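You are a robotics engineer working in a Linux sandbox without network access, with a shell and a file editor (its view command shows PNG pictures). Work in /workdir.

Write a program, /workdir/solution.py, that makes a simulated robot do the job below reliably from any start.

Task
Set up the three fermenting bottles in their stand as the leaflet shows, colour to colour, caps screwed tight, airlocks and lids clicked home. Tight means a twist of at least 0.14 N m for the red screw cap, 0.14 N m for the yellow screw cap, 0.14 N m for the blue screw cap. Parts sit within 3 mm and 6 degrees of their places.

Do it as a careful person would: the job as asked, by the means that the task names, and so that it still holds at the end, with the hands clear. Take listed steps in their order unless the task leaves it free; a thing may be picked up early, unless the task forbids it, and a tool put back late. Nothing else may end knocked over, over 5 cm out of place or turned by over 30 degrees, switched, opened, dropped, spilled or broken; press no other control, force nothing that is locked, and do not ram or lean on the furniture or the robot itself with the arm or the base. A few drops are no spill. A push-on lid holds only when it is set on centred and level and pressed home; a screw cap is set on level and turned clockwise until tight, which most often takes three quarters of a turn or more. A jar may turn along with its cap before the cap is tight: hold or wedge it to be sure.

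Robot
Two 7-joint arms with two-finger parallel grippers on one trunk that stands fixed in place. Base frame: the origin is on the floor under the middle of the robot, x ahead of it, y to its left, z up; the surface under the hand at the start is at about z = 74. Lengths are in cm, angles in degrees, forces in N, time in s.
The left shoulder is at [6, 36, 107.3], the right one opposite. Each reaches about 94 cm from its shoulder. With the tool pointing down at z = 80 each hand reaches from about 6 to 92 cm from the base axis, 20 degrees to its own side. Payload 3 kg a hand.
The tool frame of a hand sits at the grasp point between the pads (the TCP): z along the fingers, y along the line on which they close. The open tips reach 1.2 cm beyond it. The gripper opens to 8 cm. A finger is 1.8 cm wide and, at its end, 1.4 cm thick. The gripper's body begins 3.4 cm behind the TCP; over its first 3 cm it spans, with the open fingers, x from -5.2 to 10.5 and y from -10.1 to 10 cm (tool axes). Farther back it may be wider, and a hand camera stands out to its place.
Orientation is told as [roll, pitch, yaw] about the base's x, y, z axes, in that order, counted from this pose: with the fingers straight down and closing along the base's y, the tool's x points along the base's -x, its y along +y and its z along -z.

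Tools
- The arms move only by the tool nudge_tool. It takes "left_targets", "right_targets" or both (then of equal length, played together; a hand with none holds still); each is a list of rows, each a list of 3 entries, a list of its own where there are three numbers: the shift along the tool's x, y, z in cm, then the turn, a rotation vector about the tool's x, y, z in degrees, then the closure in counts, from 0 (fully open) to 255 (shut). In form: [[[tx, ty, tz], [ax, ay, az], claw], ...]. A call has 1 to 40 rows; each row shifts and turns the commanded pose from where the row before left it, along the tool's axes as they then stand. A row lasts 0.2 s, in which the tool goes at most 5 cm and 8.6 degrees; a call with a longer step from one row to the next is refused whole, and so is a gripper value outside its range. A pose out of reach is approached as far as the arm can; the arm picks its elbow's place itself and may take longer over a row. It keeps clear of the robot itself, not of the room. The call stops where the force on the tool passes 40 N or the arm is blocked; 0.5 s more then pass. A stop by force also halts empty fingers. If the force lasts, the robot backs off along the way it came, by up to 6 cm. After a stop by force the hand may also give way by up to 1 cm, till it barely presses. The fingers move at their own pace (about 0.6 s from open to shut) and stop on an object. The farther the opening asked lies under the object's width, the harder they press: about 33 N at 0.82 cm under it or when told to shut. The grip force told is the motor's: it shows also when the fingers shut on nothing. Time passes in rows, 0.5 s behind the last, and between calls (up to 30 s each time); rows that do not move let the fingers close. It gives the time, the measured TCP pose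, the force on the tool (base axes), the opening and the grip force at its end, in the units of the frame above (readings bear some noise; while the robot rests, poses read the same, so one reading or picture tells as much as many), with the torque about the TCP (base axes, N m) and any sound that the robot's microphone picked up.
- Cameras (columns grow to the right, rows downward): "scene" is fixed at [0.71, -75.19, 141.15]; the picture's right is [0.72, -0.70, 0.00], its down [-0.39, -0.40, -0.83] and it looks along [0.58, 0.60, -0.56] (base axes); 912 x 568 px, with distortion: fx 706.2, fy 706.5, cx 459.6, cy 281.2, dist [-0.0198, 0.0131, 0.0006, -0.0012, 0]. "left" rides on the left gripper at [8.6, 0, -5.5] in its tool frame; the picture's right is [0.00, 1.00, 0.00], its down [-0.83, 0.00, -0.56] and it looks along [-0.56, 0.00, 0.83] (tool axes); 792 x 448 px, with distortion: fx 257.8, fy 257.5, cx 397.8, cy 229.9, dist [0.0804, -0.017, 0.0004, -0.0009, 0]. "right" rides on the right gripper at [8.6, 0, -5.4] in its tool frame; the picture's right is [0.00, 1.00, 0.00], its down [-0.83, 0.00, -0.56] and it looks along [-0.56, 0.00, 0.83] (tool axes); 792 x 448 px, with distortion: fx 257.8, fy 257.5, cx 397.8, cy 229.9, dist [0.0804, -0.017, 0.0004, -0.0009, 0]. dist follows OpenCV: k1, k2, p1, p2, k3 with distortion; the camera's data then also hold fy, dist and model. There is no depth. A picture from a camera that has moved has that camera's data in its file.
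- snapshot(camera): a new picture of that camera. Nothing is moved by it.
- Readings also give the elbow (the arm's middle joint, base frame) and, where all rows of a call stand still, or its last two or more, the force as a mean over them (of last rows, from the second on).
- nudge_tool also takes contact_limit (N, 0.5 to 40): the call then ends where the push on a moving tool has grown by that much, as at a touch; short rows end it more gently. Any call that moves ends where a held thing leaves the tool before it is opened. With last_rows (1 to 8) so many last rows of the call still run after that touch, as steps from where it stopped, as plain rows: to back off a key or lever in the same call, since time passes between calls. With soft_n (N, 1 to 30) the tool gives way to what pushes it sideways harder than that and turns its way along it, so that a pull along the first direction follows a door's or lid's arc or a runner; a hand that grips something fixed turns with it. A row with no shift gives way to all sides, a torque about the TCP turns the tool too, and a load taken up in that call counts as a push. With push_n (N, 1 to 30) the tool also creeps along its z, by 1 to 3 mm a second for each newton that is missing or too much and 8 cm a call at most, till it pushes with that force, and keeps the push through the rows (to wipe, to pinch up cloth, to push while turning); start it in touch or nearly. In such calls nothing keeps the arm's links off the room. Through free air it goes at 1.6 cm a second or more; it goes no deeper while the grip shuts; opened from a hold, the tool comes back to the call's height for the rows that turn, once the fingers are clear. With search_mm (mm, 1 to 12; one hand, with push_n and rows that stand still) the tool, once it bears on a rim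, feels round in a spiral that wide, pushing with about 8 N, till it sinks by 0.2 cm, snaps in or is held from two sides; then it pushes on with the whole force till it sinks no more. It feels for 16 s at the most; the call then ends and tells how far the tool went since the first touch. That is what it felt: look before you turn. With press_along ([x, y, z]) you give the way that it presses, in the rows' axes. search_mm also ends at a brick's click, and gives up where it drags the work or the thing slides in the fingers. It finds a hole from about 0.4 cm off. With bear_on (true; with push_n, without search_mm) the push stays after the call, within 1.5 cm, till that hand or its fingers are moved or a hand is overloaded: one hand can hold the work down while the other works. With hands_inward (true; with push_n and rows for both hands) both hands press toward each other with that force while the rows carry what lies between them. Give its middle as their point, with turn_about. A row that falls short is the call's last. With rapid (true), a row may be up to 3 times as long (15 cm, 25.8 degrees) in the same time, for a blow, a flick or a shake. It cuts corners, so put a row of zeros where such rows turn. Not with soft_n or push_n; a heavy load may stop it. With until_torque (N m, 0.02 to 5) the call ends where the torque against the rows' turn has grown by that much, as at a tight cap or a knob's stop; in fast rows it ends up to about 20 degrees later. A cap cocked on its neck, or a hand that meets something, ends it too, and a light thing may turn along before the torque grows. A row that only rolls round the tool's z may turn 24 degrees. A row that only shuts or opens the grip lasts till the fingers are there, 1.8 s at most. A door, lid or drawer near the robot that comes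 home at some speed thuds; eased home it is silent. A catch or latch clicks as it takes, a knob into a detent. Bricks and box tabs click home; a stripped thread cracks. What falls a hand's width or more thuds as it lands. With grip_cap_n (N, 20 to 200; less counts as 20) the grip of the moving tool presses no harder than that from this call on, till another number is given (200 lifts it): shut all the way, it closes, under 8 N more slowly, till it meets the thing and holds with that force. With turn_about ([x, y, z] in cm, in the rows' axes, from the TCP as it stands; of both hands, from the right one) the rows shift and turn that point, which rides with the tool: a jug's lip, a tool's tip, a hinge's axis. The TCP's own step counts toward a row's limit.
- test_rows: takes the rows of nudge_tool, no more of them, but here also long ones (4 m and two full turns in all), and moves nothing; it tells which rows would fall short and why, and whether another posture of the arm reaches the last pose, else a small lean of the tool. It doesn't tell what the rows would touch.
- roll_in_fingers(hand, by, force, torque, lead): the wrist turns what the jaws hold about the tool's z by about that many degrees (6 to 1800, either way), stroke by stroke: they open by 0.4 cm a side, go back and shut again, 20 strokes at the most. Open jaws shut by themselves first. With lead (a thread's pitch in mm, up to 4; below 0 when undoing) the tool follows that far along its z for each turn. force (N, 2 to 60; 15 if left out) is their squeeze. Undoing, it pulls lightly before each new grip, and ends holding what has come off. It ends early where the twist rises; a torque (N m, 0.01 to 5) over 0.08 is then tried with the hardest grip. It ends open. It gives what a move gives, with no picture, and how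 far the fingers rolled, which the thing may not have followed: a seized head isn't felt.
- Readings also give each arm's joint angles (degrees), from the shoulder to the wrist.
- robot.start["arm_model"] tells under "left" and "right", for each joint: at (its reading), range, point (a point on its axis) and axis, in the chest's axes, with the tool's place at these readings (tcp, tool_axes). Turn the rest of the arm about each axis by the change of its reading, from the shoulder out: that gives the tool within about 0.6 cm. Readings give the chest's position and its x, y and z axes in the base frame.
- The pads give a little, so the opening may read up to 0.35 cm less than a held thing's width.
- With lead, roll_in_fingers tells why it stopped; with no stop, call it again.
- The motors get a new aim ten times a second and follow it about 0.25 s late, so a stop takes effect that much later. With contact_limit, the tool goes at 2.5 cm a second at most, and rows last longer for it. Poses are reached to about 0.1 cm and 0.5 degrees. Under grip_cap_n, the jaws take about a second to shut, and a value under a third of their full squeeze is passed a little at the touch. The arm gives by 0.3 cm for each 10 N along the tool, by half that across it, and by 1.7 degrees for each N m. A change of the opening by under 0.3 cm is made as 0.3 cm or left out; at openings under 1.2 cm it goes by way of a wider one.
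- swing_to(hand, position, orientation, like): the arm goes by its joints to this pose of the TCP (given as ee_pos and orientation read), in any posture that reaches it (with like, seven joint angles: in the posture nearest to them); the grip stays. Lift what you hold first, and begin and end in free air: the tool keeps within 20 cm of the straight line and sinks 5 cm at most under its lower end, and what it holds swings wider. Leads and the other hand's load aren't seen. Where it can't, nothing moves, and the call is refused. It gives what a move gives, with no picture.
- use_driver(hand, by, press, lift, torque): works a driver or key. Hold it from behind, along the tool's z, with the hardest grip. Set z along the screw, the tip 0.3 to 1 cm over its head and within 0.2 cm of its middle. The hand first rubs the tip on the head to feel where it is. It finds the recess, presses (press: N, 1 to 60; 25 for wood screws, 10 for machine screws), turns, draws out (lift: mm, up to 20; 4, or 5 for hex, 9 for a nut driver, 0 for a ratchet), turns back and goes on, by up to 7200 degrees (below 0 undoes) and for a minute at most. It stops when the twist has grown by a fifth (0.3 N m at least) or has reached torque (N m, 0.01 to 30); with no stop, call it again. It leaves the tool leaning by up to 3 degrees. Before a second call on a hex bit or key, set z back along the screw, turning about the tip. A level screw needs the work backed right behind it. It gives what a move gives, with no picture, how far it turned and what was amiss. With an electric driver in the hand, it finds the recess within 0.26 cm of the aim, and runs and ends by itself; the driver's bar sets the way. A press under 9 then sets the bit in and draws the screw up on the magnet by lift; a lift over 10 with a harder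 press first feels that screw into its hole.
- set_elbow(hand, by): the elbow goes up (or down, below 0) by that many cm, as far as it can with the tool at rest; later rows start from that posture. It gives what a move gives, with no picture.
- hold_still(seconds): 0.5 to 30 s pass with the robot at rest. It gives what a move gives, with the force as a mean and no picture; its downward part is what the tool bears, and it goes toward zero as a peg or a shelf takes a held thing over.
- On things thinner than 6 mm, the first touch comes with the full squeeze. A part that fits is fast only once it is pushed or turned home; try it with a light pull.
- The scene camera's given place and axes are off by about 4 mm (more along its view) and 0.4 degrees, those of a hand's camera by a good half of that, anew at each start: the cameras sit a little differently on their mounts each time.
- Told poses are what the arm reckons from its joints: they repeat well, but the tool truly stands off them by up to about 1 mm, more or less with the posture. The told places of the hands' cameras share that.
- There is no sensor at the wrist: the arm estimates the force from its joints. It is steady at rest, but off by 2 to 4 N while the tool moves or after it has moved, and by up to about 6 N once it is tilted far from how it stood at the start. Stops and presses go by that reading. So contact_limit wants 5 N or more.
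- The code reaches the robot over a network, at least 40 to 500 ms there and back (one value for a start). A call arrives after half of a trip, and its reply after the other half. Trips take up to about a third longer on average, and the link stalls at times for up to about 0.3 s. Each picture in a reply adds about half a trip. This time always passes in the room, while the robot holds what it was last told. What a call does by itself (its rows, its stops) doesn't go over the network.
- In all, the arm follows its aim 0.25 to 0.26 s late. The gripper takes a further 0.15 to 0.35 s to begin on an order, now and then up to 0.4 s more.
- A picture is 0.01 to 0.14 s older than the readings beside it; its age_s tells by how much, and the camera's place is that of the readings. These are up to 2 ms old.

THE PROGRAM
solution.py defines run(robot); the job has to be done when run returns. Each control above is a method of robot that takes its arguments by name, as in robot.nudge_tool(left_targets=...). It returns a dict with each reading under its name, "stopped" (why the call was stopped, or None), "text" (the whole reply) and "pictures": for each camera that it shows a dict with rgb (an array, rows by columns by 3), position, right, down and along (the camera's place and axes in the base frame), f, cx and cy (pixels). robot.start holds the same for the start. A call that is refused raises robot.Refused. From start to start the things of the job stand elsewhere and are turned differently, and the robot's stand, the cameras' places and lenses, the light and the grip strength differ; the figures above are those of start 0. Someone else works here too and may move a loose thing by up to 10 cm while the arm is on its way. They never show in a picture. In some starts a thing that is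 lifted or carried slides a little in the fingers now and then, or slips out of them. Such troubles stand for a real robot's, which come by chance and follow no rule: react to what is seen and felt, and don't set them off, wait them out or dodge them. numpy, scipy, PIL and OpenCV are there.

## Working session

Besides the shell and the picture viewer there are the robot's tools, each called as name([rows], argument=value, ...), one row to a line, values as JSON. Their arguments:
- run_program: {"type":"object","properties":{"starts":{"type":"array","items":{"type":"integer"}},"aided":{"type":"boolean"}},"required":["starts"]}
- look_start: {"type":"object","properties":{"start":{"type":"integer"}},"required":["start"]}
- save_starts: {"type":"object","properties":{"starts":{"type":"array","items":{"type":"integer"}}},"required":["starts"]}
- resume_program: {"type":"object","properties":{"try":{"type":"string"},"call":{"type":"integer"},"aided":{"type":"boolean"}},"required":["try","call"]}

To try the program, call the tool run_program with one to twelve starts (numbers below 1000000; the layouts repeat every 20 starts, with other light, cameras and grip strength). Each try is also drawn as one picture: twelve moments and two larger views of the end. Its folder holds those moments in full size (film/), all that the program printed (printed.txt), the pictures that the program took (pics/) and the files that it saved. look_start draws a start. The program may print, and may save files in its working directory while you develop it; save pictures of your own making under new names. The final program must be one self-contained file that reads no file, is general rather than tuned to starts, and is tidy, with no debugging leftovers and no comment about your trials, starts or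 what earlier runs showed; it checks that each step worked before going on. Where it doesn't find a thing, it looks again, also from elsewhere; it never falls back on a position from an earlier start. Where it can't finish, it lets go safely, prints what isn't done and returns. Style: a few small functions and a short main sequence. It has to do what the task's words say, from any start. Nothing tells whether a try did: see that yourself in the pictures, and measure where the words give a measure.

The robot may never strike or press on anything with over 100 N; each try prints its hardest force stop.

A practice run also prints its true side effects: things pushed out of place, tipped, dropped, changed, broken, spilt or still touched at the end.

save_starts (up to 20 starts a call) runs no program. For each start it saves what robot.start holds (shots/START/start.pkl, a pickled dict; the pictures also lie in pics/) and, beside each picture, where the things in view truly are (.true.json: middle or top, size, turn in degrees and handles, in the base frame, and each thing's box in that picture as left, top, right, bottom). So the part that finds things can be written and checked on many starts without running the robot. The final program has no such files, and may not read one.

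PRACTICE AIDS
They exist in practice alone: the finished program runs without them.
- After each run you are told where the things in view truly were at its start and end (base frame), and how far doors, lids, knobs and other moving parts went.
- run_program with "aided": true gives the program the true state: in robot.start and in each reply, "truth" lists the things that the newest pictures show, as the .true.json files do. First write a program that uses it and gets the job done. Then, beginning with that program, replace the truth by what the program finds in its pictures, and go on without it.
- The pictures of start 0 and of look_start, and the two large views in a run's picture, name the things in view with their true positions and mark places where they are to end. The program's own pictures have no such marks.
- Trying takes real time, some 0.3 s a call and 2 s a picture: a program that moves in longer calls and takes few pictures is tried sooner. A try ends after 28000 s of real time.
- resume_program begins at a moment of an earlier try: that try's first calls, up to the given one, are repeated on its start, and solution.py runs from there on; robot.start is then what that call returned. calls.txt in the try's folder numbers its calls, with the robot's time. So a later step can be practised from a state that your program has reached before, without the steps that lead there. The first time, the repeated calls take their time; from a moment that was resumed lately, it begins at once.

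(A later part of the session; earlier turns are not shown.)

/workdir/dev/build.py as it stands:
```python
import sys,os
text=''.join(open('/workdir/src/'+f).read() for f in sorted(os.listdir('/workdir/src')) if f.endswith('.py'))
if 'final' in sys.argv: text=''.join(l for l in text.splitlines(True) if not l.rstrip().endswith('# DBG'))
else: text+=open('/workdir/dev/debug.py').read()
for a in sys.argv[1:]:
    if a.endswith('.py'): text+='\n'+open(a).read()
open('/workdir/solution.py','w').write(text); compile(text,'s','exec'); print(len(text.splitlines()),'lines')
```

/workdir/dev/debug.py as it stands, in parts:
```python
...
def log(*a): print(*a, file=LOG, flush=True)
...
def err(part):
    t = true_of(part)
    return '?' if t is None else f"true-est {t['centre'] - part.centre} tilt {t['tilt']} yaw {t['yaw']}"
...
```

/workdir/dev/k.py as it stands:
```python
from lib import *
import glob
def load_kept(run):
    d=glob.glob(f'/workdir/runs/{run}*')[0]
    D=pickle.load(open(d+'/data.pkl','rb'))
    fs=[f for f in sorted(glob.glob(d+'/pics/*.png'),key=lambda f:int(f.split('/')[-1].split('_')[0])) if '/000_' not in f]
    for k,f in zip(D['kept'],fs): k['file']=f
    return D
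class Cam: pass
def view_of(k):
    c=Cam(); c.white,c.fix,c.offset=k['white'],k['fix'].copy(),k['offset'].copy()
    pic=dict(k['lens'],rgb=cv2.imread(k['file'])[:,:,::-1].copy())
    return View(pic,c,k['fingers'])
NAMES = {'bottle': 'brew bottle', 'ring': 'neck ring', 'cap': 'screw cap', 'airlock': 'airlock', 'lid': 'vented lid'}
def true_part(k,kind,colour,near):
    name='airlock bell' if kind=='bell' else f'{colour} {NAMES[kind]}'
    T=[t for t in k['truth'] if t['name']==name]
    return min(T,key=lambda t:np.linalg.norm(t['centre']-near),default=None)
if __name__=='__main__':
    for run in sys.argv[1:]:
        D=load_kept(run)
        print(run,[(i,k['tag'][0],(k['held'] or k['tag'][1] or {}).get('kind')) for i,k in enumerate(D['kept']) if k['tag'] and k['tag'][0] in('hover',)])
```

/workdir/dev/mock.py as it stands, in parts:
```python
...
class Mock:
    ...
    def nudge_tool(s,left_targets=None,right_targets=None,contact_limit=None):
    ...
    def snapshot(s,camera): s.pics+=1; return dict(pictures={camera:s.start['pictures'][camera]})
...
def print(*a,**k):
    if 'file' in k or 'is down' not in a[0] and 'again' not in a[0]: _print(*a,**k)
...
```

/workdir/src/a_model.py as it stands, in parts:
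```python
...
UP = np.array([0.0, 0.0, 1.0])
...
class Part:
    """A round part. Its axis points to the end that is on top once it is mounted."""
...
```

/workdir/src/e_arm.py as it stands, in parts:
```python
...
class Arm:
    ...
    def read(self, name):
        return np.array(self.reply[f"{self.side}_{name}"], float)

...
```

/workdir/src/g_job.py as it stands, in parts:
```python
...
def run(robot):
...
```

```bash
cd /workdir && awk '/^TIGHTEN blue/{f=1} f' runs/017_start61/log.txt | grep -v "^TURN" | head -52 | cut -c1-170; echo; awk '/^TIGHTEN blue/{f=1} f' runs/017_start73/log.txt | grep -v "^TURN" | head -48 | cut -c1-170; python dev/k2.py 017_start61 52 53 64; cat dev/k2.py
```

```text
TIGHTEN blue left 300.0 [57.08 -4.02 87.8   0.    0.   70.  ]
   #397 646.1 l [ 57.11  -4.22  94.3   -0.1    0.   -80.1 ] miss [ 0.   -0.03 -0.01] F [-0.8 -0.2 -1.6] w 5.9    
   #399 647.3 l [ 57.1   -4.24  99.01  -0.1   -0.1  -80.1 ] miss [-0.01 -0.05  0.01] F [-1.2 -0.2 -1.5] w 5.9    
   #400 651.7 l [57.03 -4.07 98.98  0.1   0.   70.2 ] miss [-0.05 -0.05 -0.02] F [ 0.7  0.1 -0.2] w 5.9    
   #401 653.3 l [57.06 -3.98 93.79  0.1   0.   70.  ] miss [-0.02  0.04 -0.01] F [-1.4 -0.5  0.4] w 5.9    
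CAP   seat ?
   picture 52
SEAT 0.68 [-0.   -0.26 -0.09]
   #403 654.7 l [57.07 -4.28 90.66  0.1   0.   70.  ] miss [-0.01  0.   -0.05] F [ 1.2 -0.9  1.5] w 5.9    
   #404 656.9 l [57.01 -4.34 87.74  0.1   0.   70.  ] miss [-0.07 -0.06  0.03] F [-0.6 -1.2  0. ] w 5.9 c   
   #405 658.6 l [57.01 -4.34 87.72  0.1   0.   70.  ] miss [-0.07 -0.06  0.01] F [-0.6 -1.1  0.1] w 3.67    
   #406 659.8 l [57.04 -4.36 87.72  0.1   0.   70.  ] miss [-0.04 -0.08  0.61] F [-3.8  0.4 12.5] w 3.67    
   #407 661.0 l [57.1  -4.36 87.72  0.2   0.   70.  ] miss [ 0.02 -0.08  1.15] F [-6.3  1.3 22.6] w 3.67    
   #408 663.0 l [57.13 -4.29 87.69  0.1   0.   19.9 ] miss [ 0.05 -0.01  1.26] F [-7.2  3.4 26.5] w 3.67    
   #409 665.0 l [ 57.18  -4.24  87.65  -0.3   -0.5  -29.8 ] miss [0.1  0.04 1.2 ] F [-6.1  2.5 23.4] w 3.67    
   #410 667.0 l [ 57.19  -4.22  87.58  -0.2   -0.4  -80.  ] miss [0.11 0.06 1.23] F [-4.8  3.8 23. ] w 3.65    
   #411 669.0 l [  57.26   -4.21   87.49    0.     -0.1  -129.9 ] miss [0.18 0.07 1.26] F [-2.3  5.4 25.2] w 3.65    
   #412 671.0 l [  57.34   -4.22   87.41    0.2     0.2  -179.7 ] miss [0.26 0.06 1.22] F [ 1.   3.4 21.7] w 3.65    
   #413 673.2 l [  57.29   -4.33   87.36    0.1     0.3  -229.9 ] miss [ 0.21 -0.05  1.34] F [-2.3  2.5 23.7] w 3.65    
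   #414 675.0 l [  57.24   -4.38   87.43    0.      0.3  -229.9 ] miss [-0.05 -0.05  0.07] F [ 0.4 -1.5 -0.6] w 3.65    
   #415 676.0 l [  57.24   -4.36   87.48    0.2     0.2  -229.9 ] miss [-0.05 -0.03  0.12] F [-0.4 -1.7 -2.1] w 5.94    
   #416 684.2 l [57.02 -4.27 87.87  0.3   0.2  70.  ] miss [-0.06  0.01  0.16] F [-0.8 -0.7 -1.2] w 5.94    
   #417 686.1 l [57.03 -4.29 87.88  0.1   0.1  69.8 ] miss [-0.03 -0.01  0.13] F [ 0.2 -1.7  0. ] w 3.63    
   #418 688.1 l [57.04 -4.33 87.32  0.1   0.1  69.9 ] miss [-0.02 -0.05  0.17] F [-0.9 -0.9  3.7] w 3.63    
   #419 689.3 l [57.06 -4.34 87.31  0.1   0.1  69.9 ] miss [ 0.   -0.06  0.76] F [-3.8  0.3 16.3] w 3.63    
   #420 691.3 l [57.09 -4.29 87.28  0.1  -0.3  20.2 ] miss [ 0.03 -0.01  1.11] F [-3.9  1.8 22.9] w 3.63    
   #421 693.3 l [ 57.09  -4.23  87.27   0.    -0.3  -29.6 ] miss [0.03 0.05 1.23] F [-4.5  4.5 26.1] w 3.63    
   #422 695.3 l [ 57.11  -4.14  87.25  -0.5   -0.1  -79.6 ] miss [0.05 0.14 1.2 ] F [-6.   5.5 26.7] w 3.63    
   #423 697.4 l [  57.21   -4.05   87.16   -0.5     0.3  -129.6 ] miss [0.15 0.23 1.09] F [-2.4  6.8 22.6] w 3.63    
   #424 699.4 l [  57.33   -4.15   87.11   -0.4     0.4  -179.2 ] miss [0.27 0.13 1.17] F [ 1.6  3.2 23.4] w 3.63    
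   #425 701.4 l [  57.33   -4.29   87.12   -0.4     0.6  -229.2 ] miss [ 0.27 -0.01  1.29] F [ 0.2  3.  25.1] w 3.63    
   #426 702.4 l [  57.32   -4.28   87.13   -0.4     0.6  -229.3 ] miss [-0.01  0.01  0.01] F [ 0.4 -0.4  1.1] w 3.63    
   #427 703.6 l [  57.28   -4.26   87.13   -0.4     0.3  -229.4 ] miss [-0.05  0.03  0.01] F [-1.3  0.2  1. ] w 5.92    
   #428 711.8 l [57.01 -4.32 87.77  0.2  -0.2  70.  ] miss [-0.07 -0.04  0.06] F [-2.  -1.2 -1.7] w 5.92    
   #429 713.5 l [57.02 -4.3  87.85 -0.1  -0.1  69.9 ] miss [-0.04 -0.01  0.13] F [-0.4 -1.3 -0.8] w 3.63    
   #430 715.5 l [57.   -4.29 87.36 -0.1  -0.1  69.9 ] miss [-0.06  0.    0.24] F [ 1.5 -0.5 -0.2] w 3.63    
   #431 716.7 l [57.02 -4.32 87.13 -0.1  -0.1  69.9 ] miss [-0.04 -0.03  0.61] F [-1.2  0.6  6.2] w 3.63    
   #432 718.7 l [57.08 -4.2  87.14 -0.1  -0.2  20.8 ] miss [0.02 0.09 1.22] F [-6.7  4.2 21. ] w 3.63    
   #433 720.7 l [ 57.1   -4.21  87.16   0.1   -0.4  -29.1 ] miss [0.04 0.08 1.44] F [-4.8  4.9 25.1] w 3.63    
   #434 722.7 l [ 57.15  -4.13  87.13  -0.5   -0.3  -78.9 ] miss [0.09 0.16 1.44] F [-5.   5.3 26.2] w 3.63    
   #435 724.7 l [  57.26   -4.02   87.12   -0.4     0.   -128.7 ] miss [0.2  0.27 1.42] F [-2.4  5.8 23.6] w 3.63    
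   #436 726.7 l [  57.36   -4.17   87.12   -0.5     0.5  -179.1 ] miss [0.3  0.12 1.52] F [ 0.   4.6 25.3] w 3.63    
   #437 728.7 l [  57.35   -4.3    87.11   -0.6     0.5  -229.2 ] miss [ 0.29 -0.01  1.54] F [-0.7  2.1 23.9] w 3.63    
   #438 729.7 l [  57.3    -4.32   87.26   -0.7     0.6  -229.3 ] miss [-0.05 -0.02  0.15] F [ 1.1 -1.5 -0.4] w 3.63    
   #439 730.9 l [  57.26   -4.31   87.3    -0.5     0.3  -229.3 ] miss [-0.09 -0.01  0.19] F [-0.6 -0.7 -2.7] w 5.92    
   #440 732.7 l [  57.27   -4.28   93.35   -0.6     0.6  -229.4 ] miss [-0.08  0.02  0.24] F [-0.2 -1.2 -2. ] w 5.92    
TIGHT   seat ?
   picture 53
SEAT 0.49 [ 0.29 -0.28 -0.08]
SITS blue cap 0.38 0.12 [0.03 0.07 0.22] ?
FAILED the blue cap is not on its seat
   #442 734.1 l [  57.27   -4.3    93.25   -0.6     0.6  -229.3 ] miss [ 0.   -0.02 -0.1 ] F [ 0.1 -1.2 -1.6] w 7.14    

TIGHTEN blue left 290.0 [ 52.75 -17.15  87.8    0.     0.    50.  ]
   #418 704.5 l [ 52.66 -16.79  94.31  -0.3  -32.   -70.  ] miss [ 0.02 -0.02 -0.02] F [-1.  -0.1 -1.8] w 5.94    
   #420 705.8 l [ 52.62 -16.8   98.93  -0.3  -31.9  -70.  ] miss [-0.02 -0.03 -0.07] F [-1.3  0.1 -0.9] w 5.94    
   #421 709.6 l [ 52.73 -17.13  99.06  -0.3   -0.3   50.4 ] miss [-0.01  0.02  0.06] F [-1.4  0.6 -2.2] w 5.94    
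   #422 711.3 l [ 52.77 -17.14  93.78  -0.3   -0.3   50.2 ] miss [ 0.03  0.01 -0.02] F [-1.9  2.4  0.1] w 5.94    
CAP   seat ?
   picture 58
SEAT 0.72 [-0.2   0.   -0.09]
   #424 712.8 l [ 52.51 -17.1   90.66   0.2   -0.1   50.2 ] miss [-0.03  0.05 -0.05] F [-1.7  0.7  1.1] w 5.94    
   #425 715.0 l [ 52.51 -17.17  87.76   0.2   -0.1   50.2 ] miss [-0.03 -0.02  0.05] F [-1.1  0.6  1. ] w 5.94 c   
   #426 716.9 l [ 52.54 -17.16  87.78   0.1    0.2   50.1 ] miss [-0.   -0.01  0.07] F [-0.9 -0.1 -0.2] w 3.7    
   #427 718.2 l [ 52.58 -17.21  87.77   0.2    0.2   50.1 ] miss [ 0.04 -0.06  0.66] F [-1.2  0.  10.3] w 3.7    
   #428 719.4 l [ 52.62 -17.23  87.75   0.1    0.3   50.1 ] miss [ 0.08 -0.08  1.24] F [-3.9  2.2 22. ] w 3.7    
   #429 721.4 l [ 52.67 -17.27  87.71  -0.1    0.1    1.7 ] miss [ 0.13 -0.12  1.36] F [-6.2  2.9 25.7] w 3.7    
   #430 723.4 l [ 52.71 -17.25  87.67  -0.2   -0.4  -46.7 ] miss [ 0.17 -0.1   1.33] F [-2.6  2.7 21.5] w 3.7    
   #431 725.5 l [ 52.73 -17.25  87.61   0.2   -0.5  -95.  ] miss [ 0.19 -0.1   1.45] F [-4.1  3.4 24.2] w 3.7    
   #432 727.5 l [  52.76  -17.28   87.56    0.4    -0.2  -143.  ] miss [ 0.22 -0.13  1.48] F [-2.2  3.3 23.9] w 3.7    
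   #433 729.6 l [  52.8   -17.28   87.52    0.5     0.3  -191.6 ] miss [ 0.26 -0.13  1.52] F [-2.9  1.9 23.2] w 3.7    
   #434 731.7 l [  52.8   -17.36   87.47    0.1     0.6  -239.6 ] miss [ 0.26 -0.21  1.58] F [-3.6  3.3 25.4] w 3.7    
   #435 732.7 l [  52.81  -17.35   87.48    0.2     0.7  -239.6 ] miss [0.01 0.01 0.01] F [-1.8  1.2  1. ] w 3.7    
   #436 733.9 l [  52.81  -17.35   87.48    0.1     0.7  -239.6 ] miss [0.01 0.01 0.01] F [-1.4  0.9  0.2] w 6.01    
   #437 742.0 l [ 52.49 -17.07  87.89   0.     0.2   50.5 ] miss [-0.05  0.08  0.18] F [-0.9 -0.5 -1.9] w 6.01    
   #438 743.7 l [ 52.46 -17.15  87.91  -0.1    0.2   50.4 ] miss [-0.07 -0.03  0.15] F [-1.  -0.6 -0.9] w 3.56    
   #439 744.9 l [ 52.59 -17.2   87.86   0.     0.2   50.4 ] miss [ 0.06 -0.08  0.7 ] F [-1.  -1.1  9.3] w 3.56    
   #440 746.1 l [ 52.64 -17.23  87.83  -0.1    0.2   50.4 ] miss [ 0.11 -0.11  1.27] F [-0.2 -1.8 18. ] w 3.56    
   #441 748.1 l [ 52.71 -17.23  87.8    0.1   -0.2    2.2 ] miss [ 0.18 -0.11  1.56] F [-1.7 -0.2 24.4] w 3.56    
   #442 750.1 l [ 52.75 -17.26  87.75   0.4   -0.3  -46.5 ] miss [ 0.22 -0.14  1.57] F [-0.9  2.4 26.8] w 3.56    
   #443 752.2 l [ 52.76 -17.29  87.71   0.7   -0.3  -94.5 ] miss [ 0.23 -0.17  1.5 ] F [-0.4  1.6 24.1] w 3.56    
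   #444 754.2 l [  52.76  -17.29   87.67    0.8     0.   -142.8 ] miss [ 0.23 -0.17  1.54] F [-3.3 -0.3 24.5] w 3.56    
   #445 756.3 l [  52.77  -17.28   87.63    0.6     0.2  -190.7 ] miss [ 0.24 -0.16  1.56] F [-0.4  2.1 25.7] w 3.56    
   #446 758.3 l [  52.76  -17.38   87.62    0.3     0.8  -239.  ] miss [ 0.23 -0.26  1.56] F [-1.3  1.4 24. ] w 3.56    
   #447 759.4 l [  52.76  -17.36   87.63    0.4     0.7  -238.6 ] miss [0.   0.02 0.01] F [-1.9  0.5 -0.9] w 3.56    
   #448 760.4 l [  52.75  -17.35   87.74    0.4     0.7  -238.6 ] miss [-0.01  0.03  0.12] F [-1.8  0.  -1.3] w 5.97    
   #449 768.4 l [ 52.51 -17.1   87.67  -0.2   -0.1   50.3 ] miss [-0.03  0.05 -0.04] F [-0.9  1.3 -0.1] w 5.97    
   #450 770.2 l [ 52.53 -17.1   87.69  -0.2   -0.1   50.2 ] miss [-0.    0.03 -0.01] F [-0.8  1.3 -0.2] w 3.63    
   #451 771.5 l [ 52.6  -17.14  87.65  -0.3    0.    50.3 ] miss [ 0.07 -0.01  0.55] F [-0.1  0.4 10.3] w 3.66    
   #452 772.7 l [ 52.64 -17.19  87.63  -0.2   -0.1   50.2 ] miss [ 0.11 -0.06  1.13] F [ 0.   0.8 19.8] w 3.66    
   #453 774.8 l [ 52.68 -17.21  87.62   0.1   -0.3    2.5 ] miss [ 0.15 -0.08  1.37] F [-2.5 -3.1 24.1] w 3.66    
   #454 776.8 l [ 52.7  -17.27  87.6    0.6   -0.5  -46.  ] miss [ 0.17 -0.14  1.43] F [-2.6  2.8 25.2] w 3.66    
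   #455 778.8 l [ 52.8  -17.25  87.62   0.9   -0.5  -93.9 ] miss [ 0.27 -0.12  1.48] F [-0.6  3.2 24.8] w 3.66    
   #456 780.9 l [  52.75  -17.39   87.6     1.1     0.   -142.5 ] miss [ 0.22 -0.26  1.51] F [ 1.3  0.7 25.3] w 3.66    
   #457 782.9 l [  52.77  -17.36   87.6     0.9     0.4  -190.7 ] miss [ 0.24 -0.23  1.54] F [-0.5  1.2 22.9] w 3.66    
   #458 784.9 l [  52.76  -17.34   87.6     0.7     0.7  -238.9 ] miss [ 0.23 -0.21  1.66] F [-1.4  1.3 26.6] w 3.66    
   #459 786.0 l [  52.75  -17.32   87.64    0.7     0.7  -238.6 ] miss [-0.01  0.02  0.04] F [-1.7 -0.3 -0.5] w 3.66    
   #460 787.2 l [  52.75  -17.32   87.64    0.7     0.7  -238.6 ] miss [-0.01  0.02  0.04] F [-2.  -0.1 -1.1] w 5.94    
   #461 789.0 l [  52.73  -17.28   93.58    0.7     0.7  -238.6 ] miss [-0.03  0.06 -0.02] F [-1.4  1.4 -1. ] w 5.94    
TIGHT   seat ?
   picture 59
from k import *
from util import tile
def crop(v,centre,size=5.5,px=330):
    # a pinhole view towards centre
    a=unit(centre-v.eye); r=unit(np.cross(a,UP)); u=np.cross(r,a)
    s=np.linspace(-size,size,px); P=centre+grid(-s,s)@np.array([u,r])
    im=v.sample(v.lens['rgb'],P)[:,:,::-1].copy()
    def to(points):
        d=points-v.eye; d=d/(d@a)[:,None]*np.linalg.norm(centre-v.eye)
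        return np.stack([(d@r+size),(size-d@u)],1)*(px-1)/(2*size)
    return im,to
def draw(im,to,pts,col):
    for p in to(pts): cv2.circle(im,tuple((p*16).astype(int)),12,col,-1,cv2.LINE_AA,4)
if __name__=='__main__':
    D=load_kept(sys.argv[1]); ims=[]
    for i in map(int,sys.argv[2:]):
        k=D['kept'][i]; v=view_of(k); seat=Part(**k['tag'][1])
        c=seat.centre+UP*(2 if k['held'] else 0)
        im,to=crop(v,c,6.5,400); cv2.putText(im,f"{i} {k['tag'][0]} {seat} p{k['pose'][4]:.0f}",(3,14),0,.5,(255,255,255),1); ims.append(im)
    cv2.imwrite('/tmp/a.png',tile(ims,4))
```

```bash
cd /workdir/dev && grep -n -A4 "^TIGHT " ../runs/017_start7[35]/log.txt ../runs/017_start61/log.txt | grep -E "picture|SITS" | cut -c1-150; python - <<'E'
import subprocess,cv2,numpy as np
rows=[]
for r,ids in (('017_start61',[52,53,64,48]),('017_start73',[58,59,70,71])):
    subprocess.run(['python','k2.py',r,*map(str,ids)]); rows.append(cv2.imread('/tmp/a.png'))
cv2.imwrite('/tmp/a.png',np.vstack(rows))
E
```

```text
../runs/017_start73/log.txt-360-   picture 46
../runs/017_start73/log.txt-362-SITS yellow cap 0.95 0.72 [-0.03 -0.02 -0.01] true-est [0.06 0.05 0.11] tilt 0 yaw -66.0
../runs/017_start73/log.txt-458-   picture 51
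../runs/017_start73/log.txt-460-SITS red cap 0.87 0.71 [ 0.01  0.02 -0.06] true-est [ 0.15  0.05 -0.04] tilt 0 yaw 67.0
../runs/017_start73/log.txt-580-   picture 59
../runs/017_start73/log.txt-582-SITS blue cap 0.82 0.73 [-0.08  0.07  0.25] ?
../runs/017_start73/log.txt-711-   picture 71
../runs/017_start73/log.txt-713-SITS blue cap 0.4 0.13 [-0.13 -0.04  0.13] ?
../runs/017_start75/log.txt-472-   picture 71
../runs/017_start75/log.txt-474-SITS yellow cap 0.93 0.7 [-0.05  0.07  0.07] true-est [-0.13  0.17 -0.03] tilt 0 yaw 108.0
../runs/017_start75/log.txt-570-   picture 76
../runs/017_start75/log.txt-572-SITS red cap 0.89 0.72 [-0.04  0.11  0.21] true-est [-0.2   0.24  0.13] tilt 0 yaw -139.0
../runs/017_start75/log.txt-701-   picture 88
../runs/017_start75/log.txt-703-SITS red cap 0.93 0.76 [ 0.   -0.   -0.08] true-est [-0.03  0.15 -0.04] tilt 0 yaw -141.0
../runs/017_start75/log.txt-800-   picture 93
../runs/017_start75/log.txt-802-SITS blue cap 0.92 0.72 [-0.02 -0.01  0.02] ?
../runs/017_start61/log.txt-344-   picture 43
../runs/017_start61/log.txt-346-SITS yellow cap 0.96 0.71 [ 0.02  0.01 -0.01] true-est [-0.12 -0.03  0.02] tilt 0 yaw 117.0
../runs/017_start61/log.txt-442-   picture 48
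../runs/017_start61/log.txt-444-SITS red cap 0.86 0.73 [ 0.    0.01 -0.07] true-est [-0.05 -0.04  0.02] tilt 0 yaw 38.0
../runs/017_start61/log.txt-541-   picture 53
../runs/017_start61/log.txt-543-SITS blue cap 0.38 0.12 [0.03 0.07 0.22] ?
```

View /tmp/a.png

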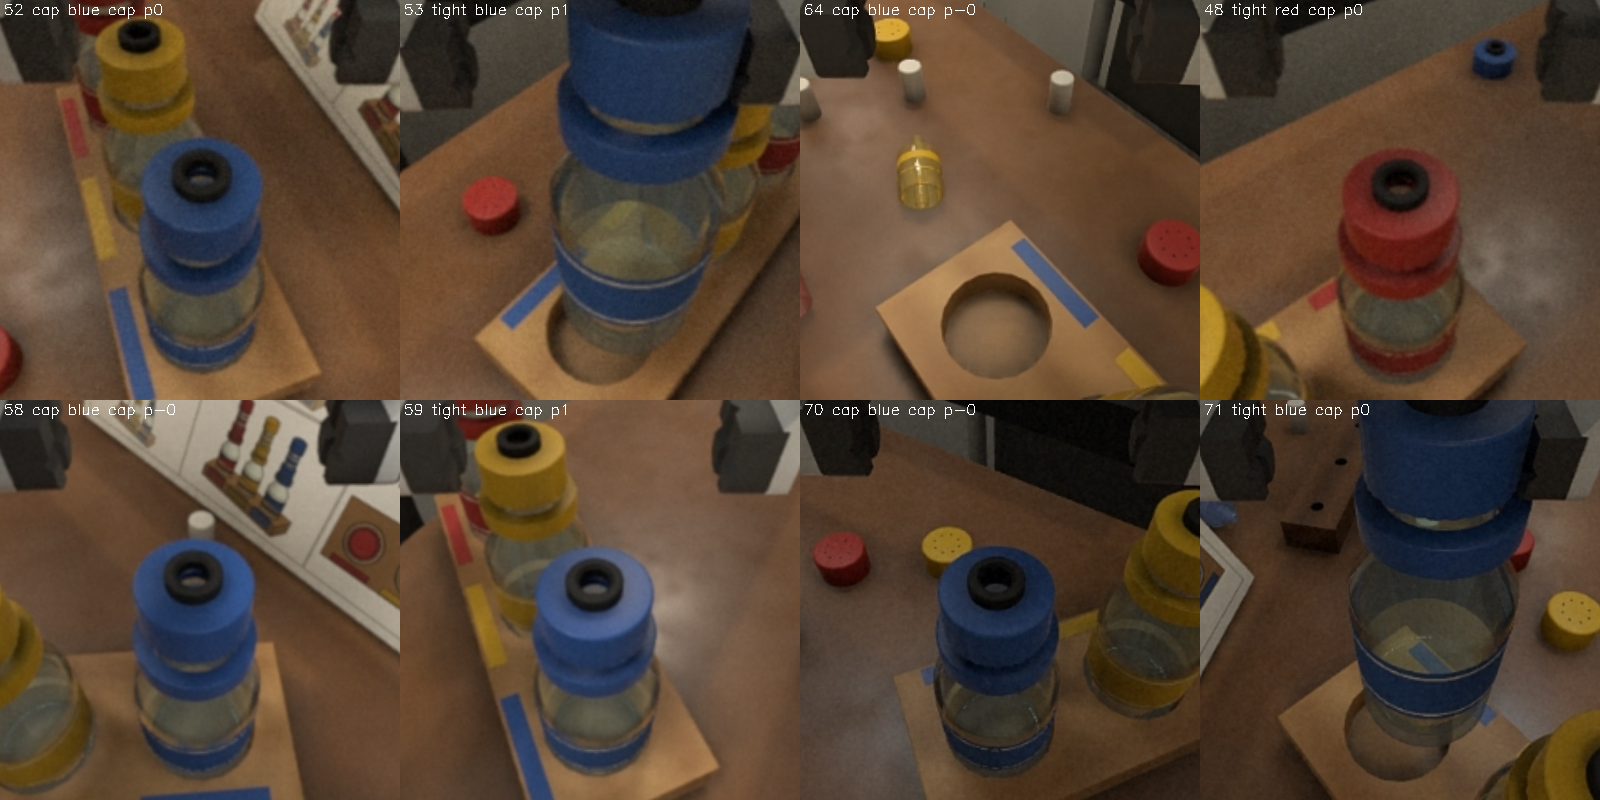

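```bash
cd /workdir && cat > dev/s1.py <<'E'
import re,sys,glob
for f in sorted(glob.glob(f'/workdir/runs/{sys.argv[1]}*/log.txt')):
    L=open(f).read().split('\n'); i=0
    for i,l in enumerate(L):
        if l.startswith('TIGHTEN'):
            j=i+1; rows=[]
            while not L[j].startswith(('TIGHT ','FAILED')): rows.append(L[j]); j+=1
            out=[]; k=0
            turns=[n for n,r in enumerate(rows) if r.startswith('TURN')]
            for s in range(0,len(turns),6):
                n=turns[s]
                g=[re.search(r'\[(.*?)\].*F \[(.*?)\] w (\S+)',rows[m]).groups() for m in (n-4,n-3,n-2,turns[s+5]-1)]
                z=[float(a[0].split()[2]) for a in g]; F=[float(a[1].split()[2]) for a in g]
                tz=[float(re.search(r'tz (\S+)',rows[m]).group(1)) for m in turns[s:s+6]]
                t=re.search(r'tz \S+ (\S+) (\S+) \[(.*?)\] (\S+)',rows[turns[s+5]])
                out.append(f"z{z[0]:.2f}{z[2]-z[0]:+.2f}{z[3]-z[2]:+.2f} w{g[0][2]}/{g[3][2]} t{sum(tz)/6:+.2f}"+(f" c{float(t.group(2)):.0f} z{t.group(3).split()[2]}" if t else ''))
            print(f.split('/')[-2][-2:],l.split()[1][0],l.split()[2][0],' | '.join(out))
E
python dev/s1.py 017
```

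```text
60 y l z87.80-0.01-0.33 w3.71/3.67 t+0.02 c120 z87.6 | z87.80-0.01-0.25 w3.6/3.6 t+0.19 c247 z87.4 | z87.94-0.02-0.15 w3.54/3.54 t+0.36 c248 z87.4
60 r l z87.78-0.01-0.33 w3.6/3.6 t+0.05 c306 z87.6 | z87.83+0.01-0.30 w3.54/3.54 t+0.17 c66 z87.4 | z88.02-0.03-0.22 w3.54/3.54 t+0.40 c65 z87.4
60 b l z87.78-0.01-0.32 w3.71/3.71 t+0.08 | z87.92-0.02-0.34 w3.6/3.54 t+0.14 | z88.02-0.01-0.14 w3.54/3.54 t+0.40
61 y l z87.78+0.00-0.33 w3.7/3.7 t-0.01 c54 z87.6 | z87.86+0.00-0.28 w3.61/3.63 t+0.14 c172 z87.4 | z88.12-0.02-0.28 w3.61/3.55 t+0.26 c172 z87.4
61 r l z87.84+0.01-0.30 w3.59/3.57 t-0.04 c214 z87.6 | z87.94-0.01-0.20 w3.53/3.55 t+0.07 c333 z87.4 | z87.91-0.01-0.12 w3.55/3.55 t+0.28 c334 z87.4
61 b l z87.72+0.00-0.36 w3.67/3.65 t-0.05 | z87.88-0.57-0.19 w3.63/3.63 t-0.01 | z87.85-0.72-0.02 w3.63/3.63 t+0.26
61 b r 
61 b r 
61 b r 
62 y l z87.78-0.01-0.37 w3.62/3.58 t-0.22 c171 z87.6 | z87.77+0.00-0.21 w3.55/3.55 t-0.02 c290 z87.4 | z87.64-0.01-0.05 w3.55/3.58 t+0.17 c290 z87.4
62 r r z87.78-0.02-0.24 w3.7/3.7 t+0.07 c139 z87.6 | z87.94-0.01-0.34 w3.65/3.55 t+0.10 c257 z87.4 | z88.09+0.00-0.31 w3.54/3.58 t+0.33 c257 z87.4
62 b l z87.88-0.01-0.36 w3.66/3.66 t-0.16 | z88.01-0.05-0.41 w3.62/3.55 t-0.10 | z87.93-0.01-0.33 w3.54/3.62 t+0.21
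64 y r z87.74+0.01-0.50 w3.71/3.71 t+0.09 c193 z87.6 | z87.59-0.01-0.57 w3.67/3.64 t+0.17 c309 z87.3 | z87.66+0.00-0.13 w3.6/3.56 t+0.34 c310 z87.4
64 r l z87.68+0.01-0.30 w3.6/3.56 t+0.07 c139 z87.6 | z87.66-0.09-0.28 w3.56/3.56 t+0.06 c257 z87.3 | z87.55-0.10-0.42 w3.6/3.64 t+0.23 c257 z87.3
64 b r z87.81-0.22-0.51 w3.6/3.56 t-0.00 | z87.87-0.03-0.42 w3.56/3.56 t+0.14 | z87.86-0.37-0.05 w3.56/3.56 t+0.35
65 y l z87.76+0.00-0.31 w3.57/3.57 t+0.17 c219 z87.6 | z87.80-0.01-0.24 w3.54/3.54 t+0.27 c335 z87.4 | z87.94+0.00-0.13 w3.54/3.54 t+0.56 c335 z87.4
65 r l z87.74-0.01-0.27 w3.69/3.69 t+0.17 c139 z87.6 | z87.72-0.01-0.23 w3.69/3.69 t+0.27 c258 z87.4 | z87.91-0.02-0.16 w3.63/3.63 t+0.45 c258 z87.4
65 b l z87.73-0.01-0.30 w3.69/3.69 t+0.23 | z87.79+0.00-0.19 w3.66/3.66 t+0.22 | z87.56-0.01+0.00 w3.66/3.54 t+0.39
67 y l z87.67-0.02-0.25 w3.57/3.57 t-0.18 c118 z87.6 | z87.69-0.01-0.18 w3.57/3.57 t-0.03 c237 z87.4 | z87.85-0.01-0.01 w3.53/3.53 t+0.07 c238 z87.4
67 r r z87.58+0.02-0.29 w3.65/3.63 t-0.00 c77 z87.6 | z87.69+0.00-0.24 w3.59/3.59 t+0.04 c196 z87.3 | z87.86+0.00-0.22 w3.57/3.57 t+0.24 c195 z87.4
67 b r z87.79+0.00-0.30 w3.67/3.67 t-0.02 | z87.92-0.05-0.26 w3.59/3.59 t+0.21 | z87.65-0.05-0.13 w3.59/3.63 t+0.27
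68 y l z87.71-0.05-0.31 w3.67/3.67 t-0.07 c322 z87.6 | z87.73-0.07-0.68 w3.67/3.57 t-0.01 c80 z87.3 | z87.70-0.06-0.11 w3.53/3.53 t+0.17 c79 z87.3
68 r l z87.64-0.03-0.29 w3.67/3.67 t-0.03 c335 z87.5 | z87.75-0.03-0.23 w3.64/3.6 t+0.07 c93 z87.4 | z87.95-0.13-0.19 w3.6/3.6 t+0.17 c93 z87.3
68 b l z87.91-0.02-0.31 w3.67/3.67 t-0.07 | z87.98-0.10-0.39 w3.64/3.6 t+0.10 | z87.77-0.10-0.11 w3.57/3.53 t+0.23
73 y l z87.75-0.08-0.31 w3.7/3.7 t-0.12 c36 z87.6 | z87.79+0.00-0.26 w3.63/3.63 t+0.02 c153 z87.4 | z87.58-0.02-0.06 w3.66/3.66 t+0.22 c153 z87.4
73 r l z87.82-0.03-0.30 w3.66/3.66 t-0.09 c207 z87.5 | z87.87-0.05-0.23 w3.6/3.56 t-0.01 c325 z87.4 | z88.07-0.15-0.16 w3.56/3.53 t+0.13 c325 z87.3
73 b l z87.78-0.03-0.28 w3.7/3.7 t-0.08 | z87.91-0.08-0.21 w3.56/3.56 t-0.06 | z87.69-0.06-0.03 w3.63/3.66 t+0.16
73 b r z87.77-0.16-0.17 w3.63/3.56 t+0.36 | z87.82-0.20-0.16 w3.63/3.56 t+0.36 | z87.88-0.27-0.17 w3.63/3.56 t+0.25 | z87.81-0.18-0.10 w3.63/3.56 t+0.40 | z87.84-0.21-0.59 w3.63/3.66 t+0.34
73 b r 
73 b l 
75 y l z87.71+0.00-0.34 w3.59/3.56 t-0.01 c299 z87.6 | z87.69-0.05-0.31 w3.56/3.56 t-0.06 c120 z87.4 | z87.78-0.05-0.18 w3.54/3.54 t+0.20 c54 z87.3
75 r l z87.78-0.03-0.36 w3.67/3.65 t-0.03 c210 z87.5 | z87.81-0.10-0.16 w3.59/3.59 t+0.07 c331 z87.4 | z88.06-0.01-0.51 w3.59/3.65 t+0.25 c331 z87.4
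75 r r z87.72-0.09-0.16 w3.59/3.65 t+0.16 c331 z87.4 | z87.86-0.23-0.12 w3.62/3.54 t+0.21 c331 z87.4 | z87.88-0.02-0.40 w3.54/3.59 t+0.18 c331 z87.3 | z87.86-0.17-0.23 w3.59/3.67 t+0.17 c331 z87.4 | z87.84-0.09-0.29 w3.65/3.56 t+0.27 c331 z87.4
75 b l z87.82-0.01-0.33 w3.67/3.67 t-0.09 | z87.77-0.05-0.20 w3.62/3.56 t-0.04 | z87.81-0.01-0.25 w3.54/3.59 t+0.23
77 y l z87.77-0.01-0.32 w3.61/3.59 t-0.01 c33 z87.6 | z87.89+0.01-0.32 w3.54/3.54 t+0.12 c152 z87.4 | z87.69-0.04-0.02 w3.54/3.54 t+0.34 c152 z87.4
77 r l z87.75-0.06-0.34 w3.7/3.7 t+0.05 c316 z87.5 | z87.77-0.02-0.20 w3.63/3.63 t+0.19 c84 z87.4 | z87.60-0.07-0.02 w3.54/3.54 t+0.34 c85 z87.3
77 b r z87.77-0.03-0.27 w3.56/3.56 t-0.01 | z87.83-0.04-0.30 w3.54/3.54 t+0.03 | z87.90-0.05-0.40 w3.54/3.56 t+0.31
```

```bash
cd /workdir && grep -v picture runs/016_start40/log.txt | cut -c1-220 | head -20; sed -n 405,420p runs/017_start61/calls.txt | cut -c1-220; grep -n "TURN red" -B1 runs/015_start40/log.txt | cut -c1-190 | tail -32
```

```text
true-est [ 0.  -0.6  0.1] tilt 3 yaw -171.0
4.65 [  63.85    8.39   87.09    0.      0.2  -190.1 ] [ 1.3 -0.4 -0.3] 4.71 true-est [0.1 0.  0. ] tilt 0 yaw -171.0
5.2 [  63.85    8.39   87.09    0.      0.2  -190.1 ] [ 1.3 -0.3 -0.3] 5.22 true-est [0.1 0.  0. ] tilt 0 yaw -171.0
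6 [  63.85    8.39   87.09    0.      0.2  -190.1 ] [ 1.3 -0.3 -0.4] 6.0 true-est [0.1 0.  0. ] tilt 0 yaw -171.0
7 [  63.85    8.39   87.09    0.      0.2  -190.1 ] [ 1.3 -0.3 -0.4] 7.02 true-est [0.1 0.  0. ] tilt 0 yaw -171.0
8 [  63.85    8.39   87.09    0.      0.2  -190.1 ] [ 1.3 -0.3 -0.4] 8.01 true-est [0.1 0.  0. ] tilt 0 yaw -171.0
time_s: 474.5
left_ee_pos: [63.85, 8.39, 87.09]
left_orientation: [0.0, 0.2, 169.9]
left_wrist_force: [1.3, -0.3, -0.4]
left_mean force: [1.33, -0.3, -0.42]
left_ft_torque: [0.2, 0.07, 0.03]
left_opening: 8.01
left_gripper_force: 0.1
left_joint angles: [-113.9, -41.1, 134.6, 104.8, 37.5, 50.1, -187.4]
left_elbow: [21.61, 15.41, 127.29]
right_ee_pos: [37.98, -50.01, 109.92]
right_orientation: [0.2, 0.1, -0.3]
right_wrist_force: [-0.1, -1.0, 0.2]
right_mean force: [-0.14, -0.97, 0.12]
405 658.6 s nudge_tool
406 659.8 s nudge_tool
407 661.0 s nudge_tool
408 663.0 s nudge_tool
409 665.0 s nudge_tool
410 667.0 s nudge_tool
411 669.0 s nudge_tool
412 671.0 s nudge_tool
413 673.2 s nudge_tool
414 675.0 s nudge_tool
415 676.0 s nudge_tool
416 684.2 s nudge_tool
417 686.1 s nudge_tool
418 688.1 s nudge_tool
419 689.3 s nudge_tool
420 691.3 s nudge_tool
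359-   #356 439.1 l [ 63.72   8.46  87.52   0.    -0.2  -99.9 ] miss [ 0.08  0.03 -0.06] F [-2.9  4.  20.1] w 3.63 p   
360:TURN red 450 z 87.52 F [-2.9  4.  20.1] tz -0.14 49.0 139.0 [63.7, 8.3, 87.4] 0
361-   #357 440.9 l [  63.76    8.42   87.49    0.1    -0.1  -144.9 ] miss [ 0.04 -0.04 -0.03] F [-1.9  2.8 21.1] w 3.63 p   
362:TURN red 495 z 87.49 F [-1.9  2.8 21.1] tz -0.03 49.0 94.0 [63.7, 8.3, 87.4] 0
363-   #358 442.7 l [  63.79    8.34   87.48    0.      0.   -189.6 ] miss [ 0.03 -0.08 -0.01] F [-3.   3.4 22.9] w 3.63 p   
364:TURN red 540 z 87.48 F [-3.   3.4 22.9] tz 0.14 49.0 50.0 [63.7, 8.3, 87.4] 0
--
369-   #363 456.1 l [63.67  8.45 87.23  0.5  -0.1  35.6 ] miss [ 0.07  0.15 -0.3 ] F [-5.7  0.9 22.2] w 3.63 p   
370:TURN red 585 z 87.23 F [-5.7  0.9 22.2] tz 0.38 7.0 47.0 [63.7, 8.5, 87.4] 1
371-   #364 457.9 l [63.7   8.4  87.23  0.3  -0.3  -9.5 ] miss [ 0.03 -0.05  0.  ] F [-4.4  2.4 20. ] w 3.63 p   
372:TURN red 630 z 87.23 F [-4.4  2.4 20. ] tz 0.19 -38.0 47.0 [63.8, 8.4, 87.4] 1
373-   #365 459.7 l [ 63.77   8.38  87.24  -0.2   -0.5  -54.6 ] miss [ 0.07 -0.02  0.01] F [-3.   3.  21.8] w 3.63 p   
374:TURN red 675 z 87.24 F [-3.   3.  21.8] tz 0.29 -83.0 47.0 [63.8, 8.2, 87.4] 1
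375-   #366 461.6 l [ 63.76   8.48  87.21  -0.1   -0.2  -99.5 ] miss [-0.01  0.1  -0.03] F [-3.8  3.1 21.9] w 3.63 p   
376:TURN red 720 z 87.21 F [-3.8  3.1 21.9] tz 0.46 -128.0 47.0 [63.7, 8.3, 87.4] 0
377-   #367 463.4 l [  63.86    8.46   87.19   -0.1     0.   -144.7 ] miss [ 0.1  -0.02 -0.02] F [ 0.2  2.6 20.3] w 3.63 p   
378:TURN red 765 z 87.19 F [ 0.2  2.6 20.3] tz 0.18 -173.0 47.0 [63.7, 8.4, 87.4] 0
379-   #368 465.6 l [  63.87    8.38   87.23    0.      0.2  -189.7 ] miss [ 0.01 -0.08  0.04] F [ 1.3  0.5 18.6] w 3.63 p   
380:TURN red 810 z 87.23 F [ 1.3  0.5 18.6] tz 0.27 142.0 47.0 [63.7, 8.4, 87.4] 0
--
385-   #373 479.2 l [63.56  8.35 84.28 -0.9   0.3  35.2 ] miss [ 0.1   0.03 -3.22] F [ 3.2  1.  12.2] w 0.0 p   
386:TURN red 855 z 84.28 F [ 3.2  1.  12.2] tz 0.26 62.0 180.0 [73.0, 3.5, 79.6] 90
387-   #374 481.0 l [ 63.58   8.21  84.4   -3.2    1.   -10.1 ] miss [ 0.02 -0.14  0.12] F [ 1.9 -0.8 22. ] w 0.0 p   
388:TURN red 900 z 84.4 F [ 1.9 -0.8 22. ] tz 0.0 113.0 122.0 [72.1, 3.1, 81.3] 84
389-   #375 481.9 l [ 63.36   8.08  83.79  -2.7    1.3  -13.9 ] miss [-0.22 -0.13 -0.61] F [ 1.6  1.1 -1. ] w 0.0 p stopped in row 2 (left hand): the force on the tool passed its limit at 48
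390:TURN red 945 z 83.79 F [ 1.6  1.1 -1. ] tz -0.02 64.0 180.0 [72.9, 3.5, 79.7] 90
391-   #376 483.7 l [ 63.64   8.72  83.62  -1.6    1.3  -58.2 ] miss [ 0.28  0.64 -0.17] F [-2.7 12.8 23.7] w 0.03 p   
392:TURN red 990 z 83.62 F [-2.7 12.8 23.7] tz 0.14 61.0 172.0 [72.3, 2.3, 79.8] 89
393-   #377 485.5 l [  63.58    8.54   83.64   -1.9     0.8  -103.2 ] miss [-0.06 -0.18  0.02] F [-3.1  9.2 19.9] w 0.0 p   
394:TURN red 1035 z 83.64 F [-3.1  9.2 19.9] tz 0.06 86.0 148.0 [72.4, 2.7, 80.2] 86
395-   #378 487.2 l [  63.69    8.43   83.57   -1.8     1.   -148.3 ] miss [ 0.11 -0.11 -0.07] F [-1.1  8.6 20.7] w 0.0 p   
396:TURN red 1080 z 83.57 F [-1.1  8.6 20.7] tz 0.11 142.0 92.0 [72.3, 3.1, 80.8] 81
```

```bash
cd /workdir && cat > dev/x2.py <<'E'
def run(robot):
    bottle = Part('bottle', 'blue', np.array([57.1, -4.1, 81.3]), UP)
    def step(tag, w, shift=(0,0,0), rot=(0,0,0), n=1, **k):
        r = robot.nudge_tool(left_targets=[[list(shift), list(rot), int(255*(1-w/8))]]*n, **k); STATE['truth'] = r.get('truth', [])
        print(tag, r['time_s'], r['left_ee_pos'], r['left_wrist_force'], r['left_ft_torque'], r['left_opening'], r['left_gripper_force'], err(bottle), r['stopped'])
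    step('relax', 0, (0.07,-0.03,-0.67), n=2)
    robot.snapshot(camera='left')
    step('open', 5.95)
    robot.snapshot(camera='left')
    step('wait', 5.95, n=5)
    step('wait', 5.95, n=10)
    robot.snapshot(camera='left')
    step('7', 7); step('8', 8); step('8', 8)
    robot.snapshot(camera='left')
    step('up', 8, (0,0,-1))
E
python dev/build.py dev/x2.py
```

```text
1282 lines
```

resume_program(try="017_start61", call=414, aided=true)

```text
start 61: the program ran to its end; ended at 686 s after 12 calls; force stops 0; side effects: ferment blue cap is still touched; ferment blue collar does not stay where it was left; ferment blue cap does not stay where it was left; ferment blue bottle does not stay where it was left; picture: runs/018_start61/film.png
truly, at the start (base frame, cm): bottle stand middle [57.0, 4.0, 75.5], turned -90.0 degrees; red brew bottle middle [67.6, 39.0, 80.3], turned 93.0 degrees; red neck ring middle [58.8, 36.4, 74.5], turned -86.0 degrees; airlock bell middle [49.7, -24.6, 75.5], turned 83.0 degrees; yellow brew bottle middle [60.3, 23.6, 80.3], turned -49.0 degrees; yellow neck ring middle [45.1, -9.0, 74.5], turned 142.0 degrees; airlock bell middle [57.5, -27.9, 75.5], turned -60.0 degrees; blue brew bottle middle [45.2, 27.1, 80.3], turned 1.0 degrees; blue neck ring middle [67.5, 9.5, 74.5], turned 158.0 degrees; airlock bell middle [41.3, -16.3, 75.5], turned 115.0 degrees; red screw cap middle [44.2, 42.2, 75.1], turned -133.0 degrees; red airlock middle [65.3, -14.5, 75.5], turned -95.0 degrees; red vented lid middle [45.5, -1.6, 75.0], turned -105.0 degrees; yellow screw cap middle [42.6, 6.8, 75.1], turned -36.0 degrees; yellow airlock middle [54.2, -16.4, 75.5], turned -119.0 degrees; yellow vented lid middle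 [47.8, -31.5, 75.0], turned 41.0 degrees
truly, at the end (base frame, cm): bottle stand middle [57.1, 3.9, 75.5], turned -90.0 degrees; red brew bottle middle [57.1, 11.9, 81.3], turned 64.0 degrees; red neck ring middle [57.1, 11.9, 85.2], turned -146.0 degrees; airlock bell middle [49.7, -24.6, 75.5], turned 83.0 degrees; yellow brew bottle middle [57.2, 4.0, 81.3], turned -55.0 degrees; yellow neck ring middle [57.2, 4.0, 85.2], turned 148.0 degrees; airlock bell middle [57.5, -27.9, 75.5], turned -60.0 degrees; blue brew bottle middle [58.9, -2.9, 83.7], turned -23.0 degrees; blue neck ring middle [59.0, -2.8, 87.6], turned -16.0 degrees; airlock bell middle [41.3, -16.3, 75.5], turned 115.0 degrees; red screw cap middle [57.1, 11.9, 87.4], turned 38.0 degrees; red airlock middle [65.3, -14.5, 75.5], turned -95.0 degrees; red vented lid middle [45.5, -1.6, 75.0], turned -105.0 degrees; yellow screw cap middle [57.2, 4.0, 87.4], turned 117.0 degrees; yellow airlock middle [54.2, -16.4, 75.5], turned -119.0 degrees; yellow vented lid middle [47.8, -31.5, 75.0], turned 41.0 degrees
relax 676.1 [57.36, -4.42, 88.77] [-1.4, 0.4, -2.8] [0.04, 0.24, -0.21] 3.65 32.9 true-est [ 0.1 -0.1  1.5] tilt 1 yaw -22.0 None
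open 677.5 [57.34, -4.41, 88.73] [-0.2, 0.0, -1.5] [-0.01, 0.21, -0.19] 5.94 0.1 true-est [0.5 0.3 1.7] tilt 5 yaw -23.0 None
wait 679.3 [57.34, -4.4, 88.72] [-0.2, 0.1, -1.4] [0.0, 0.18, -0.17] 5.94 0.0 true-est [0.5 0.3 1.7] tilt 5 yaw -23.0 None
wait 681.9 [57.34, -4.4, 88.72] [-0.1, 0.0, -1.5] [-0.01, 0.21, -0.18] 5.94 0.1 true-est [0.5 0.3 1.6] tilt 5 yaw -23.0 None
7 683.3 [57.41, -4.43, 88.75] [-0.6, -0.1, -2.0] [0.03, 0.21, -0.21] 7.03 0.0 true-est [0.8 0.4 1.8] tilt 8 yaw -23.0 None
8 684.5 [57.37, -4.43, 88.72] [-1.4, -1.0, -1.3] [0.14, 0.1, -0.17] 7.98 0.0 true-est [0.9 0.5 1.9] tilt 10 yaw -23.0 None
8 685.3 [57.36, -4.44, 88.72] [-1.3, -0.8, -1.3] [0.12, 0.11, -0.18] 7.98 0.1 true-est [0.9 0.5 1.9] tilt 10 yaw -23.0 None
up 686.3 [57.37, -4.43, 89.73] [0.2, -1.5, -1.5] [0.26, 0.1, -0.15] 8.0 0.0 true-est [1.8 1.2 2.4] tilt 0 yaw -23.0 None
```

```bash
cd /workdir && ls runs/018_start61/pics; python - <<'E'
import cv2,glob,numpy as np
fs=sorted(glob.glob('runs/018_start61/pics/*left.png'))[-4:]
ims=[cv2.resize(cv2.imread(f)[215:448,250:560],None,fx=3,fy=3,interpolation=cv2.INTER_CUBIC) for f in fs]
cv2.imwrite('/tmp/a.png',cv2.convertScaleAbs(np.vstack([np.hstack(ims[:2]),np.hstack(ims[2:])]),alpha=1.6))
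E
```

```text
462_left.json
462_left.png
464_left.json
464_left.png
467_left.json
467_left.png
471_left.json
471_left.png
```

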